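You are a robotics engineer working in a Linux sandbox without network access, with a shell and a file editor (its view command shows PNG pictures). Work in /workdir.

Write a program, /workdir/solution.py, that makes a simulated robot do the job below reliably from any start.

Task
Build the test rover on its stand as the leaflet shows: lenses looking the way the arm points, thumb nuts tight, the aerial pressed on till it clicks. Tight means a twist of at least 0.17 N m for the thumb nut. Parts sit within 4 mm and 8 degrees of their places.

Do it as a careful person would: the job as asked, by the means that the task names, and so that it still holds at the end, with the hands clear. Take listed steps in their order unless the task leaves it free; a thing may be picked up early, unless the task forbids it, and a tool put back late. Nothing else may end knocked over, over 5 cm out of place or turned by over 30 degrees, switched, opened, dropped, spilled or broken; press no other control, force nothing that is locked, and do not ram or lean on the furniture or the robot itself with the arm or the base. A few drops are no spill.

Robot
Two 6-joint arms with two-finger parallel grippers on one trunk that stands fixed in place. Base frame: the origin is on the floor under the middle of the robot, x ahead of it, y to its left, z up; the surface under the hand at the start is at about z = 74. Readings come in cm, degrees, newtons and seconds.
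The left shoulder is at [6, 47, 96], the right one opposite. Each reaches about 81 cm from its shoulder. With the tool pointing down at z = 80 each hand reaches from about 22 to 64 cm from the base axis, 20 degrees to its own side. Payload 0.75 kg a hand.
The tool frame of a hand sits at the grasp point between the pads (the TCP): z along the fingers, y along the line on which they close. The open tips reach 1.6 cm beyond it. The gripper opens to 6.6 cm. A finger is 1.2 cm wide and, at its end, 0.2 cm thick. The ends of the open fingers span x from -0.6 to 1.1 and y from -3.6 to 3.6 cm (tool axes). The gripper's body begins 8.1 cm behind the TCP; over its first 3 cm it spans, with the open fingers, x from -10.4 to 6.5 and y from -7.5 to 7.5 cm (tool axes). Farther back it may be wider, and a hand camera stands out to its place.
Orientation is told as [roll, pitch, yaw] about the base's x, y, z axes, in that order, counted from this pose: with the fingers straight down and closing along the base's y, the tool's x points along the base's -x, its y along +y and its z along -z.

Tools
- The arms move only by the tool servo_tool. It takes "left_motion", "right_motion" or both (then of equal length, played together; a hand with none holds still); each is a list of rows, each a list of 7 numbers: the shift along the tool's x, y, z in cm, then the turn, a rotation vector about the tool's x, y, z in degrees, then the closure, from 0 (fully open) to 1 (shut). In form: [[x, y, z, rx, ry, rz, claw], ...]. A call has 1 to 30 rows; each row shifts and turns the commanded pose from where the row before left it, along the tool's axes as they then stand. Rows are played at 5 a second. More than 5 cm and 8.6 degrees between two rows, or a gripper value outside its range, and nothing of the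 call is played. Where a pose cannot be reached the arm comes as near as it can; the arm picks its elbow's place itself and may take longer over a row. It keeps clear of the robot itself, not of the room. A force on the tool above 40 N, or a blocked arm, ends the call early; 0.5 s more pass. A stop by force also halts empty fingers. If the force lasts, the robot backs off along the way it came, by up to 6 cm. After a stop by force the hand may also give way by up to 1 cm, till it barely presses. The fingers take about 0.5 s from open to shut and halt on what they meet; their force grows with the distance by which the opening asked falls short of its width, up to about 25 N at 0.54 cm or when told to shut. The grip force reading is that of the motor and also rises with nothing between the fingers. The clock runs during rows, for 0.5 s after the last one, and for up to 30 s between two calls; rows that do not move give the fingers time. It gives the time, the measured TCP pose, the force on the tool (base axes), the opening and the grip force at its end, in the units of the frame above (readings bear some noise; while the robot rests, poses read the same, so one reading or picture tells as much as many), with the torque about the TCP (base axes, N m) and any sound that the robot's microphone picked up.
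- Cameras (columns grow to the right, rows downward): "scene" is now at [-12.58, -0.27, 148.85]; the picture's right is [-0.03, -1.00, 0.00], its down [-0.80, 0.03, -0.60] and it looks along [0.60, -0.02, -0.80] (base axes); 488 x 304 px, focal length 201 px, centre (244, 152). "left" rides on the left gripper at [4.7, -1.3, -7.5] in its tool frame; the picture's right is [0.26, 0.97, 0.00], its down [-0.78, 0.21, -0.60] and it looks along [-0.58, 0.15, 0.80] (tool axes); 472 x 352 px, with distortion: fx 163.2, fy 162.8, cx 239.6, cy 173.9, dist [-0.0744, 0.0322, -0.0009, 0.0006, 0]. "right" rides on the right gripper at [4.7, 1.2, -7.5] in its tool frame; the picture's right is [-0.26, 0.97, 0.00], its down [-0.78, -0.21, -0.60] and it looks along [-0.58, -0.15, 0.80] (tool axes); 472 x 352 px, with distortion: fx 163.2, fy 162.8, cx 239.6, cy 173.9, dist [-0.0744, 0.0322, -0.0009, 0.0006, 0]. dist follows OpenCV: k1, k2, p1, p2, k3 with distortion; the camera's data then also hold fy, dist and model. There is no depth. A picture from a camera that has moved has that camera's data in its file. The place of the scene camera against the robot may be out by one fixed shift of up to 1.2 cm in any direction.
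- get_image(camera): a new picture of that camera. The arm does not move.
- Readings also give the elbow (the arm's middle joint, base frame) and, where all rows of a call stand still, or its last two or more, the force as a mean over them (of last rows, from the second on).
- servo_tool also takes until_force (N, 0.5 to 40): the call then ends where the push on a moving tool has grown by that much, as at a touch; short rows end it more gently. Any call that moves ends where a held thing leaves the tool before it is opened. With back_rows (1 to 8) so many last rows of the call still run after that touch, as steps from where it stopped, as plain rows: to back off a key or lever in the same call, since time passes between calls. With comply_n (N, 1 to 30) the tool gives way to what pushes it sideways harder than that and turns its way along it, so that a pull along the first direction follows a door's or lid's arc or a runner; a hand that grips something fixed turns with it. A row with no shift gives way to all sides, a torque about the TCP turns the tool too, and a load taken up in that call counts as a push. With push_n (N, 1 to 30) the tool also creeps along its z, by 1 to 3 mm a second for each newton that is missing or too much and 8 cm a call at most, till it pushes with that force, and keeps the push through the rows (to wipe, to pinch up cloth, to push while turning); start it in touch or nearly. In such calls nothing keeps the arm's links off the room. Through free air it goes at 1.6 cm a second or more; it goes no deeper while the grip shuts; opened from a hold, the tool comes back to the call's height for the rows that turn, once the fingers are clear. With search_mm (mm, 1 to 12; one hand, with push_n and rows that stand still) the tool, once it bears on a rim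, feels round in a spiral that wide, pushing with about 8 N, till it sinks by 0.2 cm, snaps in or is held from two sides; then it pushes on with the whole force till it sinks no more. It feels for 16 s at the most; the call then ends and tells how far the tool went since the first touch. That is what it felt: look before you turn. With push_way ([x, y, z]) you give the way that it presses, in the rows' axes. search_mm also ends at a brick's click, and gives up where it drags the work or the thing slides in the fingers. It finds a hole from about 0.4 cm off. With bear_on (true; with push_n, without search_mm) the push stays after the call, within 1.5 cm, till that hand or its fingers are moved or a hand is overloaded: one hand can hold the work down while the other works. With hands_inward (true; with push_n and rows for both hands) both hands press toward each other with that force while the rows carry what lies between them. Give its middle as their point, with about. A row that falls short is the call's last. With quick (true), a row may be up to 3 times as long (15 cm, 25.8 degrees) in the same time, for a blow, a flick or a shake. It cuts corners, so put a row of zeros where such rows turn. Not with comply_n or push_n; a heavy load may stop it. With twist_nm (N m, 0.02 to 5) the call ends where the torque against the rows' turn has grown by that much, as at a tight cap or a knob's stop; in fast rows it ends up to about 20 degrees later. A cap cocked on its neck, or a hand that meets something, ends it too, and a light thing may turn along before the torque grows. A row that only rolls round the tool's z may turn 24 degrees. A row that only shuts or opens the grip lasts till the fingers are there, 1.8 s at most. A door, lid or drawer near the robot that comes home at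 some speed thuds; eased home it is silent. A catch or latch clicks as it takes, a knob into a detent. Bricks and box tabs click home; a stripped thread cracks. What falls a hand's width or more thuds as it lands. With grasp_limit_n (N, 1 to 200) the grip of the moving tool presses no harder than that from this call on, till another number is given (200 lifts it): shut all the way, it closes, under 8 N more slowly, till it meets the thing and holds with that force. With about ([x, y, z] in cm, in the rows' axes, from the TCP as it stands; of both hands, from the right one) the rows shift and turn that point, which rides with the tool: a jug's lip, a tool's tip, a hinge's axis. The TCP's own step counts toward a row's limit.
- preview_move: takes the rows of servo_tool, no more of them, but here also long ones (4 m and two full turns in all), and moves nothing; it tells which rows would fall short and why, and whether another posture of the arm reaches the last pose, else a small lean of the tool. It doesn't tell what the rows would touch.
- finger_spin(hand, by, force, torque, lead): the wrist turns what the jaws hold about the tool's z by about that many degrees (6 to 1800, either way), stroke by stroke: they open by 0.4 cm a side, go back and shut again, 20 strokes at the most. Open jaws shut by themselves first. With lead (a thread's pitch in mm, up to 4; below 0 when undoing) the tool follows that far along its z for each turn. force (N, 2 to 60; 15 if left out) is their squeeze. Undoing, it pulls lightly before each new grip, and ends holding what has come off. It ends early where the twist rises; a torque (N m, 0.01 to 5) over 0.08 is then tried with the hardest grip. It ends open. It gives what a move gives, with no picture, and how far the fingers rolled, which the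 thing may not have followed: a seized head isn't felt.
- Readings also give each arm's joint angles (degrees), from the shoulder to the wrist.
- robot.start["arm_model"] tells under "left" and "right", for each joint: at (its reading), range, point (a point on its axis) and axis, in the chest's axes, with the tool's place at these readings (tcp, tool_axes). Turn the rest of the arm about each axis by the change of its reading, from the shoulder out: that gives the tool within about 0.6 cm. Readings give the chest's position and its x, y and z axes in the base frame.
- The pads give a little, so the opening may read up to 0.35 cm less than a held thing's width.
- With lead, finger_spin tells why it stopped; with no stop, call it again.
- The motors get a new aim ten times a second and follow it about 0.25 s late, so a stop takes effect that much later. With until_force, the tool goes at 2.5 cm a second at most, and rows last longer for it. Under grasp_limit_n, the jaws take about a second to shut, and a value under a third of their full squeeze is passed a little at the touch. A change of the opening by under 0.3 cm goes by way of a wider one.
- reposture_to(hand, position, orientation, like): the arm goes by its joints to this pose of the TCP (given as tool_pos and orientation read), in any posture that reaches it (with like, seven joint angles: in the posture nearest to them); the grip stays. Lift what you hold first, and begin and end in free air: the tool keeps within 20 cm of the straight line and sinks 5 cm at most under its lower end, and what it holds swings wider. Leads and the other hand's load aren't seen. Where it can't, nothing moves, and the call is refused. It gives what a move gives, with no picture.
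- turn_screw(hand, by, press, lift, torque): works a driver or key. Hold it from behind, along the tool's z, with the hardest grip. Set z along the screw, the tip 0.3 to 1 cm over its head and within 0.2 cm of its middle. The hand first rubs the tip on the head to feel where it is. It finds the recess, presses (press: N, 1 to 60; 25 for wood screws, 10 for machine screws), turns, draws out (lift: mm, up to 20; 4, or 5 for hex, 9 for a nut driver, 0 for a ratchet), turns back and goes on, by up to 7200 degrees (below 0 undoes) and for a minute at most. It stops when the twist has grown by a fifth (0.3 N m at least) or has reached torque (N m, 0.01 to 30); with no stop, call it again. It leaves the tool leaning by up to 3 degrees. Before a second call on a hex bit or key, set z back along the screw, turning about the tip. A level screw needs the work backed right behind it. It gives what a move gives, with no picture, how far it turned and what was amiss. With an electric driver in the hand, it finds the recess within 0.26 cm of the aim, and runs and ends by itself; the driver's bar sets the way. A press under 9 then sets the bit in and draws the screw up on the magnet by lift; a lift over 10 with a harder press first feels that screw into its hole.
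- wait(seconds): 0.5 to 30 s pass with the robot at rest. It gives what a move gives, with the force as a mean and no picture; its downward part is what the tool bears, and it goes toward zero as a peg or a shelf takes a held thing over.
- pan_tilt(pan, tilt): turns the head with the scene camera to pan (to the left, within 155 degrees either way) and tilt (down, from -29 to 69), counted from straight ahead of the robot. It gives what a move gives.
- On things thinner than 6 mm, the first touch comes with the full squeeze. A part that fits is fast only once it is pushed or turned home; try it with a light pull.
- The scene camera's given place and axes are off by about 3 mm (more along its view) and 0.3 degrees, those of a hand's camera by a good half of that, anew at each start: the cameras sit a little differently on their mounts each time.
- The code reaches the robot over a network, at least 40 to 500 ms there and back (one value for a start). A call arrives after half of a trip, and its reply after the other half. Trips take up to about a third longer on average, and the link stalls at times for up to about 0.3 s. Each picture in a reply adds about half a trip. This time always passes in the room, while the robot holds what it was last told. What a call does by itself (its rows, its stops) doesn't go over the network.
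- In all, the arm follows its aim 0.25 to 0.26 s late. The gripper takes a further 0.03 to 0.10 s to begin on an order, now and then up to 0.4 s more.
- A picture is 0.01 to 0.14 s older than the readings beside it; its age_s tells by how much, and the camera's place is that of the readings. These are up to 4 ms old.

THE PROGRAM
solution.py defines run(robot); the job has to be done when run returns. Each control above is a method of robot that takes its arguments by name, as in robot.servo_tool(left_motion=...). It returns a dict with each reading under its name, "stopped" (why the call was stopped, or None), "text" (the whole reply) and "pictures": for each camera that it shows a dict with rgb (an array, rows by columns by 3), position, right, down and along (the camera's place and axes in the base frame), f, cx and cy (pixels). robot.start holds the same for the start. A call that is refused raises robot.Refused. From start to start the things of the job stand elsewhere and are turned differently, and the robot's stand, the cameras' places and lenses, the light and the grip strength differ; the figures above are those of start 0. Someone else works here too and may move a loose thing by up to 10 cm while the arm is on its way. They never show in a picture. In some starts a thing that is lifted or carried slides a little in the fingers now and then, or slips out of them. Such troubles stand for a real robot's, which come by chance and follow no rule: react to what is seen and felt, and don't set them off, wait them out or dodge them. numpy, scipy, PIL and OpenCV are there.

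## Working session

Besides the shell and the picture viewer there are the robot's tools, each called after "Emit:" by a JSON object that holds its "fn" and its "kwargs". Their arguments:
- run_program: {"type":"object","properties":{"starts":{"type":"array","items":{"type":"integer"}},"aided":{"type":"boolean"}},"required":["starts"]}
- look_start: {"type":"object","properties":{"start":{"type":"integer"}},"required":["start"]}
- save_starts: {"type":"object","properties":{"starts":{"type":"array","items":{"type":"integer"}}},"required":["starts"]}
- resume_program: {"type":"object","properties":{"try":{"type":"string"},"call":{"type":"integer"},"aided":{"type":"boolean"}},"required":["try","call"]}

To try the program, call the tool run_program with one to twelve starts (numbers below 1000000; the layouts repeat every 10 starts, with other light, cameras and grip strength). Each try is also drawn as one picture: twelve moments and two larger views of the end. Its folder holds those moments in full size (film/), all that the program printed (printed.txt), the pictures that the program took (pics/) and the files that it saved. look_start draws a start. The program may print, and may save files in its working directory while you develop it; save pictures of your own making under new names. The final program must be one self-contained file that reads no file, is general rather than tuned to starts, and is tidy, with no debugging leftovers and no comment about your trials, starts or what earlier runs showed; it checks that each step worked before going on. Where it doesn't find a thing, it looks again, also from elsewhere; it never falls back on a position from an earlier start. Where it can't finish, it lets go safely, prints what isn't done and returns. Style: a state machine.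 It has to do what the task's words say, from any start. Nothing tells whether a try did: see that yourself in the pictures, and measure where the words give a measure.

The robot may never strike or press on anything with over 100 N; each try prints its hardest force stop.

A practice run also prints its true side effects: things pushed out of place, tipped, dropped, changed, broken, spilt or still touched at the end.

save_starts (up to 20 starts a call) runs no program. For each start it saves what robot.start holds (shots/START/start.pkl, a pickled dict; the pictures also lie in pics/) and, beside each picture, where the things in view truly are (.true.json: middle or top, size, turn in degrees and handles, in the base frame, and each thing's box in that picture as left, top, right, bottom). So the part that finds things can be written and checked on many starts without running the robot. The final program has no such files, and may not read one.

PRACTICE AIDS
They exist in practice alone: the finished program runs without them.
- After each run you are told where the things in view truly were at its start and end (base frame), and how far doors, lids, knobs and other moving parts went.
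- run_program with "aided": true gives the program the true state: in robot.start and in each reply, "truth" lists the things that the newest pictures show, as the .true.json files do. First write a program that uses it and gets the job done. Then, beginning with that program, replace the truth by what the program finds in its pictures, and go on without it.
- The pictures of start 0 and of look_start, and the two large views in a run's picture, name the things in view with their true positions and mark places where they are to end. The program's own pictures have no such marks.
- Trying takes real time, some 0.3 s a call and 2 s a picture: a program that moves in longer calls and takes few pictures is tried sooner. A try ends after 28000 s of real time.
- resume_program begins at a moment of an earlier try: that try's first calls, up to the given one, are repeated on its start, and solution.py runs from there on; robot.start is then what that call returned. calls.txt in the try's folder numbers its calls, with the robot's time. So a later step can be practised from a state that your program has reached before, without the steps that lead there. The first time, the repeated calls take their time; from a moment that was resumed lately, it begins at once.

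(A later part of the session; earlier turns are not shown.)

```bash
cd /workdir; cat src/70_plan.py src/55_parts.py src/60_world.py
```

```text
# ---------------------------------------------------------------- planning

STAND_OFF = 6
OVER_ALL = 15
HERE, SEAT, REST, AIR = range(4)
Station = namedtuple("Station", "role pose cost")
# One hand takes the part with this grip and opening, and brings it to the station.
Stage = namedtuple("Stage", "arm grip width station")


class Trouble(Exception):
    """A step did not work."""


def lift_for(world, part, pose):
    """How far a part has to go up from a pose till it is clear of all else."""
    heights = np.arange(3, 9)
    points = carry(frame(position=np.outer(heights, EZ)) @ pose, part.shape.hull)
    return heights[(clearance(world.obstacles(part), points, 0, 1.5) - 0.1 * heights).argmax()]


def hand_gaps(bodies, tools, widths, enough=1):
    centres = hand_balls(0)[:, :3] + np.multiply.outer(widths, (hand_balls(1) - hand_balls(0))[:, :3])
    return clearance(bodies, carry(tools, centres), hand_balls(0)[:, 3], enough)


def crowding(gaps, least=0.05):
    return np.where(gaps > least, 4 * np.clip(1 - gaps, 0, 1) ** 3, np.inf)


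def resting_poses(world, part, least, ghosts=()):
    """Poses in which a part can be left on the mat with at least this much room round it."""
    shape, poses, (beds, chances) = part.shape, [], part.shape.beds
    bed = np.eye(4) if part.kind.stands else beds[(beds[:, 2, :3] @ part.pose[2, :3] + 2 * chances).argmax()]
    beds = turn(EZ, np.arange(0, 360 / len(part.kind.twins), 45)) @ shift(*-carry(bed, shape.middle)[:2]) @ bed
    bodies = world.obstacles(part)[1:] + list(ghosts)
    for y, bed in itertools.product(range(-42, 43, 6), beds):
        spots = frame(position=[(x, y + d, 0) for x in range(-20, 10, 2) for d in (-2, 0, 2)]) @ bed
        points = carry(spots, shape.hull)
        room = clearance(bodies, np.concatenate([points, points + 3 * EZ], 1), 0, 5)
        room = np.minimum(room, 3 * np.minimum(points[..., :2] - MAT_SPAN[0], MAT_SPAN[1] - points[..., :2]).min((1, 2)))
        if room.max() > least:
            poses.append(spots[room.argmax()])
    return poses


def vacant(world, part, poses):
    """Those of the poses that no other loose part is near."""
    others = [other for other in world.loose if other is not part]
    return [twin for pose in poses if clearance(others, carry(pose, part.shape.edges), 0, 1) > 0.5
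            for twin in pose @ part.kind.twins]


def rake_line(world, nut):
    """A frame just behind a nut at the back of the stand; its x leads out toward the nearer arm."""
    nearer = min(world.arms, key=lambda arm: norm(arm.root[:3, 3] - nut.centre))
    x, y, _ = nut.centre
    heading = np.degrees(np.arctan2(22 * np.sign(nearer.root[1, 3]) - y, 11 - x))
    return shift(max(x - 0.1, 7.2), y, 0.6) @ turn(EZ, heading) @ shift(-2.8)


class Planner:
    """Finds the cheapest way for a part to one of its seats, by way of other grips where need be.

    Between two grips the part stands on the mat or goes from hand to hand. Costs are first
    guessed from reach alone; those along the best way are then worked out, till it stays the best.
    """

    def __init__(self, world, part, seats=(), ghosts=()):
        self.world, self.part, self.holder = world, part, world.holder(part)
        self.bodies, self.ghosts, self.seats = world.obstacles(part), list(ghosts), len(seats)
        self.grips, self.widths, self.grip_costs = part.kind.grips
        for grip in part.shunned:
            unlike = angle_between(self.grips, grip) / 30 + norm(self.grips[:, :3, 3] - grip[:3, 3], axis=1) / 3
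            self.grip_costs = self.grip_costs + 4 * np.exp(-unlike ** 2)
        if self.holder:
            self.grips = np.concatenate([self.grips, [self.holder.grip]])
            self.widths, self.grip_costs = np.r_[self.widths, self.holder.width], np.r_[self.grip_costs, np.inf]
        self.stations, self.costs = [], np.zeros((0, 2, len(self.grips)), np.float32)
        self.checked, self.paired = set(), set()
        self.add([Station(HERE, part.pose, 0)] + [Station(SEAT, seat, 0) for seat in seats])

    def add(self, stations):
        self.stations += stations
        guesses = [[self.guess(arm, station) for arm in self.world.arms] for station in stations]
        self.costs = np.concatenate([self.costs, np.float32(guesses)])

    def guess(self, arm, station):
        tools, costs = station.pose @ self.grips, np.full(len(self.grips), np.inf)
        if station.role == AIR:
            fitting = tools[:, :3, 2] @ unit((self.world.other(arm).root - arm.root)[:3, 3]) > 0.45
            costs[fitting] = 0
        else:
            sight = unit(tools[:, :3, :3] @ arm.mount[:3, 3])[:, 2]
            fitting = (tools[:, 2, 2] < 0.1) & (sight > 0)
            costs[fitting] = (2 * (1 - sight ** 2) + 2 * (1 + tools[:, 2, 2]) + abs(tools[:, 2, 1]))[fitting]
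        costs[fitting] += strain(arm.solve(tools[fitting]))
        return costs

    def check(self, index):
        """Works out the costs at a station, with the ways in and out and what stands round it."""
        station = self.stations[index]
        bodies = self.bodies + (self.ghosts if station.role == SEAT or not self.seats else [])
        lift = 0 if station.role == AIR else lift_for(self.world, self.part, station.pose)
        for arm, costs in zip(self.world.arms, self.costs[index]):
            live = np.flatnonzero(np.isfinite(costs))
            tools, gaps = station.pose @ self.grips[live], np.ones(len(live))
            least = np.where(np.isfinite(self.grip_costs[live]), 0.05, -0.3)
            joints, openings = arm.solve(tools), np.minimum(self.widths[live] + PLAY, WIDE_OPEN)
            for back, up in ((0, 0), (STAND_OFF, 0), (0, lift), (2, 0), (4, 0), (0, lift / 2)):
                now = np.flatnonzero((gaps > least) & np.isfinite(costs[live]))
                moved = shift(z=up) @ tools[now] @ shift(z=-back)
                gaps[now] = np.minimum(gaps[now], hand_gaps(bodies, moved, openings[now]))
                there = arm.solve(moved)
                swing = abs(there - joints[now]).max(1)
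                costs[live[now]] += 0.15 * strain(there) + np.where(swing < 50, 0, np.inf)
            costs[live] += crowding(gaps, least)
        self.checked.add(index)

    @cached_property
    def pairs(self):
        """The costs of two grips at once."""
        points, ways = np.float32(self.grips[:, :3, 3]), np.float32(self.grips[:, :3, 2])
        facing = ways @ ways.T
        return np.where((cdist(points, points) > 2.5) & (facing < 0.3), 1 + facing, np.float32(np.inf))

    def pair(self, giver):
        own = hand_balls(self.widths[giver] + PLAY)
        for taker in np.flatnonzero(np.isfinite(self.pairs[giver])):
            other = hand_balls(self.widths[taker] + PLAY)
            gaps = cdist(carry(self.grips[giver], own[:, :3]), carry(self.grips[taker], other[:, :3]))
            self.pairs[giver, taker] += crowding((gaps - own[:, 3:] - other[:, 3]).min() / 2.5, 0.3)
        self.paired.add(giver)

    def stopovers(self):
        shape, bodies = self.part.shape, self.bodies
        kind = self.part.kind
        seats = [self.world.seat(job) for job in self.world.open_steps()[0] if job.kind is kind]
        rests = (resting_poses(self.world, self.part, 1.5) if kind.stands
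                 else vacant(self.world, self.part, kind.homes + (seats if len(seats) > 1 else [])))
        stations = [Station(REST, pose, 5) for pose in rests]
        middle = (self.world.arms[0].root + self.world.arms[1].root)[:3, 3] / 2
        for ahead, height, yaw in ((30, 15, 0), (34, 16, 45), (38, 20, 22), (32, 23, 67)):
            for rotation in Rotation.create_group("O").as_matrix():
                pose = (shift(middle[0] + ahead, middle[1], height) @ turn(EZ, yaw) @ turn(EY, yaw / 2)
                        @ frame(rotation) @ shift(*-shape.middle))
                if clearance(bodies, carry(pose, shape.hull), 0, 3) > 2.5:
                    stations.append(Station(AIR, pose, 8 + height / 10))
        return stations

    def regrip(self, held):
        """From the costs of holding the part, those after a regrip, and where each comes from."""
        arrive, found = self.costs + held, []
        spots = np.unique(np.round(carry(self.grips, 0.7 * EZ) / 3), axis=0, return_inverse=True)[1]
        for index, station in enumerate(self.stations):
            if station.role == REST:
                found.append((index, *np.unravel_index(arrive[index].argmin(), held.shape)))
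            for side in (0, 1) if station.role == AIR else ():
                live = np.flatnonzero(np.isfinite(arrive[index, side]))
                live = live[np.argsort(arrive[index, side, live])]
                found += [(index, side, grip) for grip in live[np.sort(np.unique(spots[live], return_index=True)[1])[:4]]]
        after, origins = np.full_like(held, np.inf), np.zeros(held.shape + (3,), int)
        for index, side, grip in found:
            costs = self.costs[index] + (arrive[index, side, grip] + self.stations[index].cost)
            if self.stations[index].role == AIR:
                costs[side], costs[1 - side] = np.inf, costs[1 - side] + self.pairs[grip]
            better = costs < after
            after[better], origins[better] = costs[better], (index, side, grip)
        return after + np.float32(self.grip_costs), origins

    def cheapest(self, regrips):
        """The cost of the best way with so many regrips, and its stations, arms and grips."""
        while True:
            held, trail = self.costs[0] + np.float32(self.grip_costs), []
            if self.holder:
                held[:], held[self.world.arms.index(self.holder), -1] = np.inf, 0
            for _ in range(regrips):
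                held, origins = self.regrip(held)
                trail.append(origins)
            totals = self.costs[1:1 + self.seats] + held
            if np.isinf(totals).all():
                return np.inf, []
            way = [np.add(np.unravel_index(totals.argmin(), totals.shape), (1, 0, 0))]
            for origins in reversed(trail):
                way.insert(0, origins[tuple(way[0][1:])])
            stations = {index for index, _, _ in way} - self.checked
            givers = {grip for index, _, grip in way if self.stations[index].role == AIR} - self.paired
            if not stations and not givers:
                return totals.min(), way
            for index in stations:
                self.check(index)
            for giver in givers:
                self.pair(giver)

    def pick_cost(self):
        self.check(0)
        return (self.costs[0] + self.grip_costs).min()

    def route(self, most=3):
        """The cost and the stages of the best way."""
        best = np.inf, []
        if not self.holder:
            self.check(0)
        for regrips in range(most + 1):
            if regrips == 1:
                self.add(self.stopovers())
            best = min(best, self.cheapest(regrips), key=lambda found: found[0])
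            if best[0] < 15 * (regrips + 1):
                break
        return best[0], [Stage(self.world.arms[side], self.grips[grip], self.widths[grip], self.stations[index])
                         for index, side, grip in best[1]]


def free_path(world, arm, goal):
    """Joint angles by way of which an arm gets to the goal without touching anything."""
    bodies, other = world.obstacles(arm.part), world.other(arm)
    others, sizes = other.balls(other.joints, other.width)

    def shortfall(stops):
        joints = np.vstack([np.linspace(a, b, 3 + int((abs(b - a) / (1.5, 1.5, 2, 4, 4, 8)).sum()))
                            for a, b in zip(stops, stops[1:])])
        centres, radii = arm.balls(joints, arm.width, True)
        gaps = clearance(bodies, centres, radii, 2.5)
        for n in np.flatnonzero(cdist(centres[:, 0], others).min(1) < 35):
            gaps[n] = min(gaps[n], (cdist(centres[n], others) - sizes - radii[:, None]).min())
        gone = np.r_[0, norm(np.diff(centres, axis=0), axis=2).mean(1).cumsum()]
        return (np.minimum(np.minimum(gaps[0] + 0.2 * gone, gaps[-1] + 0.2 * (gone[-1] - gone)), 2.5) - gaps).max()

    start, up = arm.joints, np.array([0, -1, -0.3, 0, 0, 0])
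    ways = [[start, goal]] + [[start, start + a * up, goal + b * up, goal] for a, b in sorted(
        itertools.product((3, 7, 12, 20), repeat=2), key=sum)]
    ways += [[start] + [np.clip(end + RANDOM.uniform(0, 15) * up + RANDOM.normal(0, (5, 4, 8, 10, 12, 10)),
                                LOWEST, HIGHEST) for end in (start, goal)] + [goal] for _ in range(60)]
    shortfalls = []
    for way in ways:
        shortfalls.append(shortfall(way))
        if shortfalls[-1] < 0.3:
            break
    if min(shortfalls) > 1.8:
        raise Trouble("no free path")
    return ways[np.argmin(shortfalls)][1:]


def vantage(world, arm, point, distance, before=()):
    """Joint angles from which the hand's camera has a clear sight of a point, away from places before."""
    directions = unit(EZ + RANDOM.normal(0, (0.4, 0.4, 0), (60, 3)))
    eyes, bodies = point + distance * directions, world.obstacles(arm.part)
    hidden = clearance(bodies, point + directions[:, None] * np.arange(4, distance)[:, None], 0, 1) < 0.5
    costs = 5 * hidden + (sum(7 * np.exp(-norm(eyes - eye, axis=1) / 14) for eye in before) + 5 * (1 - directions[:, 2]))
    cameras = np.array([shift(*eye) @ inverse(upright(direction)) for eye, direction in zip(eyes, directions)])
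    tools = cameras[:, None] @ turn(EZ, range(0, 360, 20)) @ turn(EX, 158) @ inverse(arm.mount)
    joints = arm.solve(tools)
    costs = (costs[:, None] + strain(joints) + abs(joints - arm.joints).max(-1) / 60 + 3 * tools[..., 0, 1] ** 2
             + np.where(tools[..., 2, 3] > OVER_ALL, 0, np.inf)).ravel()
    for goal in joints.reshape(-1, 6)[np.argsort(costs)[:np.isfinite(costs).sum()]]:
        if clearance(bodies, *arm.balls(goal, arm.width, True), 3) > 2.5:
            return goal
    return None


def widest_swing(world, nut, opening):
    """The arm, and its tool's poses about the nut, for the best clockwise stroke round the nut's axis."""
    found = []
    for arm, tilt in itertools.product(world.arms, range(-60, 61, 10)):
        height = -0.1 + 0.85 * np.cos(np.radians(tilt)) + 0.7 * abs(np.sin(np.radians(tilt)))
        grips = shift(z=height) @ turn(EZ, -np.arange(0, 720, 6)) @ turn(EY, 180 + tilt) @ PAD @ shift(z=-0.8)
        tools = shift(*nut.pose[:3, 3]) @ grips
        joints = arm.solve(tools)
        good = ((strain(joints) < 4) & (abs(np.gradient(joints, axis=0)).max(1) < 16)
                & (hand_gaps(world.obstacles(nut), shift(z=0.2) @ tools, opening) > 0.25))
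        ends = np.flatnonzero(np.diff(np.r_[0, good, 0])).reshape(-1, 2)
        found += [(min(last - first, 40) - abs(tilt) / 8, arm, grips[first:last][:46]) for first, last in ends]
    merit, arm, grips = max(found, key=lambda swing: swing[0], default=(0, None, ()))
    if len(grips) < 5:
        raise Trouble("no room to turn the nut")
    return arm, grips


# ---------------------------------------------------------------- the parts and the leaflet's steps

# A place where two fingers can hold a part: its middle, the line of closing, its width and a cost.
Hold = namedtuple("Hold", "point line width cost")
PAD = shift(-0.3, 0, 0)
PLAY = 1.1


def across(line, width, points, cost=0):
    return [Hold(np.array(point, float), line, width, cost) for point in points]


def around(width, points, cost=0, step=15):
    return [hold for line in turn(EZ, np.arange(0, 180, step))[:, :3, 0] for hold in across(line, width, points, cost)]


class Kind:
    """A kind of part: how it can be held, the turn that leaves it the same, and how deep it goes in.

    It may stand safely on the mat, have holders, or stay proud of its place till it is driven home.
    """

    def __init__(self, name, solids, holds, same_after, depth, stands=False, homes=(), proud=0):
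        self.name, self.shape, self.holds = name, Shape(solids), holds
        self.twins, self.round = turn(EZ, np.arange(0, 360, same_after)), same_after < 90
        self.thinnest = min(hold.width for hold in holds)
        self.depth, self.stands, self.homes, self.proud = depth, stands, list(homes), proud

    def at_home(self, pose):
        return any(norm((home - pose)[:3, 3]) < 0.5 and pose[2, 2] > 0.99 for home in self.homes)

    @cached_property
    def grips(self):
        """Poses of the tool in the part's frame, with the widths and costs of these grips."""
        poses, widths, costs, alone = [], [], [], [Body(self.name, self.shape, np.eye(4))]

        def touches(tools, width):
            balls = hand_balls(width)
            return clearance(alone, carry(tools, balls[:, :3]), balls[:, 3] * 1.1, 0.5) < 0.05

        tilts = np.arange(0, 360, 15 if len(self.holds) > 12 else 7.5)
        for hold, (depth, cost) in itertools.product(self.holds, ((0.2, 0), (0.7, 0.5), (1.2, 1.5))):
            closing = frame(position=hold.point) @ inverse(upright(hold.line)) @ turn(EX, (90, -90))
            tools = (closing[:, None] @ turn(EY, tilts) @ PAD @ shift(z=-depth)).reshape(-1, 4, 4)
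            tools = tools[~touches(tools, hold.width + 0.4)]
            errors = frame(position=[(0.45, 0, 0.2), (-0.35, 0, 0.2)])[:, None]
            tight = touches(tools @ errors, hold.width + 0.4).any(0) | touches(tools, hold.width + PLAY + 0.4)
            poses += list(tools)
            widths += [hold.width] * len(tools)
            costs += list(hold.cost + cost + 3 * tight)
        return np.array(poses), np.array(widths), np.array(costs, float)


class Part(Body):
    def __init__(self, kind, pose):
        super().__init__(kind.name, kind.shape, pose)
        self.kind, self.job, self.fast, self.shunned = kind, None, not kind.proud, []
        self.misses = self.moves = self.pushes = 0


CHASSIS = Kind("chassis", chassis_model(),
               across(EY, 0.3, [(x, y * 4.85, 3.3) for x in (-2.6, 2.6) for y in SIDES])
               + across(EX, 0.3, [(x * 9.85, y * 2.7, 3.3) for x in SIDES for y in SIDES], 4), 360, 1.1, True)
LEG = Kind("wheel leg", leg_model(),
           around(2.15, [(0, -3.9, 1.1)]) + across(EZ, 2.7, [(0, -4.1, 0.5)], 2)
           + across(EY, 2.7, [(1.6 * x, -3.9, 1.6 * z - 4.8) for x, z, _ in turn(EZ, range(0, 360, 45))[:, :3, 0]], 3),
           360, 2.0, homes=[shift(4 + 0.8 * x, y, 8.27) @ turn(EZ, 90 * x) for x in SIDES for y in (24, 32, 40)])
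BATTERY = Kind("battery", battery_model(),
               across(EY, 3.6, [(0, 0, 1.9)]) + across(EY, 3.6, [(x * 1.9, 0, 2.3) for x in (-1, 0, 1)], 1.5)
               + across(EZ, 2.9, [(x * 1.9, 0, 1.43) for x in (-1, 0, 1)], 2), 180, 0.7, True)
COMPUTER = Kind("computer", computer_model(),
                across(EY, 4.2, [(0, 0, 1.5)]) + across(EX, 5.2, [(0, 0, 1.5)], 1)
                + across(EY, 4.2, [(x * 1.5, 0, 1.9) for x in (-1, 0, 1)], 1.5) + across(EX, 5.2, [(0, 0, 1.9)], 2)
                + across(EZ, 2.9, [(0, 0, 1.43)], 2), 180, 0.7, True)
CORER = Kind("coring arm", arm_model(),
             around(1.8, [(0, -2.1, 1.2)]) + around(1.8, [(0, -6, 1)], 3, 30)
             + across(EZ, 2.85, [(0, -2.1, 0.83)], 1) + across(EX, 1.3, [(0, -0.3, 0.3)], 4), 360, 1.9,
             homes=shift(-17, -14, 3.14) @ turn(EZ, range(0, 360, 90)))
DECK = Kind("deck", deck_model(),
            across(EX, 2.65, [(0, 0, 1.4)]) + across(EY, 2.3, [(0, 0, 1.4)])
            + across(EZ, 0.3, [(x * 3.2, y * 5.5, 0.1) for x in SIDES for y in SIDES], 6), 360, 1.9, True)
NUT = Kind("thumb nut", nut_model(), around(2.45, [(0, 0, 1.2)]) + around(2.45, [(0, 0, 1.45)], 2)
           + across(EZ, 1.8, [(0, 0, 0.9)], 5), 30, 0.95, True, proud=0.46)
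WING = Kind("solar wing", wing_model(),
            across(EX, 3, [(0, 0, 0.9)]) + across(EY, 2.1, [(0, 0, 1.1)], 1)
            + across(EZ, 0.2, [(x * 5.1, y, 0.36) for x in SIDES for y in (-2.3, -4)] + [(0, -6, 0.36)], 5),
            360, 1.4,
            homes=[shift(0.38 * x - 5.3, y, 1.65) @ turn(EZ, 90 * x) for x in SIDES for y in (-24.5, -39)])
MAST = Kind("mast", mast_model(),
            around(1.4, [(0, 0, 4)], 0, 30) + around(1.4, [(0, 0, 8.4)], 1, 30)
            + around(1.8, [(0, 0, 10.1)], 3, 45), 90, 1.5, homes=[shift(-17, 16)])
WHIP = Kind("red aerial", whip_model(),
            around(1.55, [(0, 0, 1.1)]) + around(0.4, [(0, 0, 4.5)], 6, 30), 30, 0.6, homes=[shift(-17, -8)], proud=0.2)
DISH = Kind("dish", dish_model(), around(1.35, [(0, 0, 2.5)]) + around(5, [(0, 0, 4.3)], 2, 30), 30, 1.3,
            homes=[shift(-17, -1)])
HEAD = Kind("camera head", head_model(),
            across(EX, 2.8, [(0, 0, 2.7)], 1) + across(EY, 5.4, [(0, 0, 2.3)])
            + across(EX, 3.6, [(0.4, y * 1.7, 2.3) for y in SIDES], 2)
            + across(EZ, 2, [(0, y * 2, 2.26) for y in SIDES], 3), 360, 1.2, True)

# A part's place: the kind of part that it goes onto (none for the stand), and its pose on that.
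Job = namedtuple("Job", "kind onto x y z yaw")
LEAFLET = [
    [Job(CHASSIS, None, *STAND_AT, 4.5, -90)],
    [Job(LEG, CHASSIS, x, y * 5.53, 3.88, 90 + 90 * y) for x in (-7.8, 0, 7.8) for y in SIDES],
    [Job(BATTERY, CHASSIS, -4, 0, 0.4, 0), Job(COMPUTER, CHASSIS, 3.8, 0, 0.4, 0)],
    [Job(CORER, CHASSIS, 10.53, 0, 3.88, 90)],
    [Job(DECK, CHASSIS, 0, 0, 4.49, 0)],
    [Job(NUT, CHASSIS, x * 8.6, 0, 4.87, 0) for x in SIDES],
    [Job(WING, DECK, 0, y * 5.38, 1.78, 90 + 90 * y) for y in SIDES],
    [Job(MAST, DECK, 5, -3, 0.4, 0), Job(WHIP, DECK, -4.5, -3.4, 0.4, 0), Job(DISH, DECK, -4.5, 3.02, 0.4, 0)],
    [Job(HEAD, MAST, 0, 0, 10.4, 0)]]


# ---------------------------------------------------------------- what the robot believes

RESTING = spread((0.4, 0.4, 2), (0.15, 0.15, 0.07))
PER_PICTURE = spread(0.15, 0.015)


class World:
    """The poses of the parts and the errors of the arms, with their joint doubt (a Kalman filter)."""

    def __init__(self, arms, base=np.eye(4)):
        self.fixed = [Body(model.__name__, Shape(model()), np.eye(4))
                      for model in (table_model, stand_model, rack_model, holders_model)]
        self.beyond = [Body("beyond", Shape([solid], 5), np.eye(4)) for solid in keep_out(base)]
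        self.arms, self.parts, self.slots, self.doubt = arms, [], {}, np.zeros((0, 0))
        for arm in arms:
            self.restart(arm, arm.DOUBT)

    def restart(self, thing, doubt):
        """Gives a thing a doubt that is not bound up with that of others."""
        if thing not in self.slots:
            self.slots[thing] = slice(len(self.doubt), len(self.doubt) + len(doubt))
            self.doubt = block_diag(self.doubt, doubt)
        slot = self.slots[thing]
        self.doubt[slot], self.doubt[:, slot] = 0, 0
        self.doubt[slot, slot] = doubt

    def add(self, part, doubt):
        self.parts.append(part)
        self.restart(part, doubt)

    def remove(self, part):
        gone = self.slots.pop(part)
        self.parts.remove(part)
        self.doubt = np.delete(np.delete(self.doubt, gone, 0), gone, 1)
        for thing, slot in self.slots.items():
            if slot.start > gone.start:
                self.slots[thing] = slice(slot.start - 6, slot.stop - 6)

    def lacks(self, kind):
        return sum(job.kind is kind for step in LEAFLET for job in step) - sum(part.kind is kind for part in self.parts)

    @property
    def fitted(self):
        return sorted((part for part in self.parts if part.job), key=lambda part: part.kind is not CHASSIS)

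    @property
    def loose(self):
        return [part for part in self.parts if not part.job]

    def open_steps(self):
        done = [part.job for part in self.fitted if part.fast]
        return list(filter(None, ([job for job in step if job not in done] for step in LEAFLET)))

    def open_jobs(self, kind=None):
        return [job for step in self.open_steps() for job in step if kind in (None, job.kind)]

    def seat(self, job):
        """The pose that a job's part is to have."""
        if job is None:
            return np.eye(4)
        under = next((other for step in LEAFLET for other in step if other.kind is job.onto), None)
        base = next((part.pose for part in self.fitted if part.job == under), self.seat(under))
        return base @ shift(job.x, job.y, job.z) @ turn(EZ, job.yaw)

    def nearest_seat(self, job, pose):
        seats = self.seat(job) @ job.kind.twins
        if job.kind.round:
            local = inverse(seats[0]) @ pose
            return seats[0] @ turn(EZ, np.degrees(np.arctan2(local[1, 0], local[0, 0])))
        return seats[angle_between(seats, pose).argmin()]

    def sits(self, part, job):
        seat = self.nearest_seat(job, part.pose)
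        off = (part.pose - seat)[:3, 3]
        off[2] -= np.clip(off[2], -0.2, 0 if part.fast else part.kind.proud)
        return norm(off) < 0.3 and angle_between(part.pose, seat) < 6.5

    def ghost(self, job):
        return Part(job.kind, self.seat(job))

    def loosen(self, parts, doubt):
        """Allows for a motion that the parts may have made together."""
        gearing = np.zeros((len(self.doubt), 6))
        for part in parts:
            gearing[self.slots[part]] = np.eye(6)
            gearing[self.slots[part]][3:, :3] = skew(parts[0].centre - part.centre)
        self.doubt += gearing @ doubt @ gearing.T

    def holder(self, part):
        return next((arm for arm in self.arms if part and arm.part is part), None)

    def other(self, arm):
        return self.arms[arm is self.arms[0]]

    def obstacles(self, *without):
        return self.fixed + self.beyond + [part for part in self.parts if part not in without]

    def follow_hands(self):
        for arm in self.arms:
            if arm.part:
                arm.part.pose = arm.tool @ inverse(arm.grip)

    def forget_drift(self, arm):
        kept = np.exp(-0.02 - abs(arm.joints - arm.seen_at).max() / 60)
        slot = slice(self.slots[arm].stop - 6, self.slots[arm].stop)
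        arm.errors[-1] *= kept
        self.doubt[slot] *= kept
        self.doubt[:, slot] *= kept
        self.doubt[slot, slot] += (1 - kept ** 2) * arm.DRIFT
        arm.seen_at = arm.joints

    def view_from(self, arm, picture):
        arm.read_picture(picture)
        for each in self.arms:
            self.forget_drift(each)
        self.follow_hands()
        _, tool, camera = arm.frames(arm.joints)
        view, other = View(picture, camera), self.other(arm)
        view.hide_fingers(inverse(tool) @ camera, arm.width, 5)
        view.hide_balls(*other.balls(other.joints, other.width))
        return view

    def observe(self, arm, view):
        """Learns from a hand's picture. Gives its contour, or None where it fits nowhere."""
        first = Contour(view, self.fixed + self.parts, (), 1, 6)
        counts = np.bincount(first.owner, minlength=len(first.bodies))[len(self.fixed):]
        parts = [part for part, count in zip(self.parts, counts) if count > 8]
        gearing = np.zeros((6 + 6 * len(parts), len(self.doubt)))
        gearing[:6, self.slots[arm]] = arm.sway(2, view.centre)
        for rows, part in zip(gearing[6:].reshape(-1, 6, len(self.doubt)), parts):
            holder = self.holder(part)
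            rows[:, self.slots[part]] = np.kron(np.eye(2), holder.tool[:3, :3] if holder else np.eye(3))
            if holder:
                rows[:, self.slots[holder]] = holder.sway(1, part.centre)
        tries = []
        for extra in (0, 0.05, 0.3, 0.3, 1):
            doubt = self.doubt.copy()
            doubt[self.slots[arm], self.slots[arm]] += extra * arm.DOUBT
            before = gearing @ doubt @ gearing.T + np.kron(np.eye(1 + len(parts)), PER_PICTURE)
            fit = Fit([view] + parts, before)
            contour = fit.run(first)
            tries.append((contour.backing()[0] - 0.05 * (extra > 0), view.pose, doubt, before, fit, contour))
            fit.undo()
            if tries[-1][0] > 0.65:
                break
        backing, pose, doubt, before, fit, contour = max(tries, key=lambda found: found[0])
        if backing < 0.5:
            return None
        gain = doubt @ gearing.T @ fit.stiffness
        doubt -= gain @ (before - fit.doubt) @ gain.T
        view.pose, self.doubt = pose, (doubt + doubt.T) / 2
        self.correct(gain @ fit.twists)
        for part in parts:
            backing, count = contour.backing(part)
            if count > 20:
                part.misses = part.misses + (backing < 0.35) if backing < 0.55 else 0
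        return contour

    def correct(self, change):
        for part in self.parts:
            holder, twist = self.holder(part), change[self.slots[part]]
            if holder:
                holder.grip = holder.grip @ inverse(screw(twist, carry(inverse(holder.grip), part.shape.middle)))
            else:
                part.pose = screw(twist, part.centre) @ part.pose
        for arm in self.arms:
            arm.errors += change[self.slots[arm]].reshape(5, 6)
        self.follow_hands()
```

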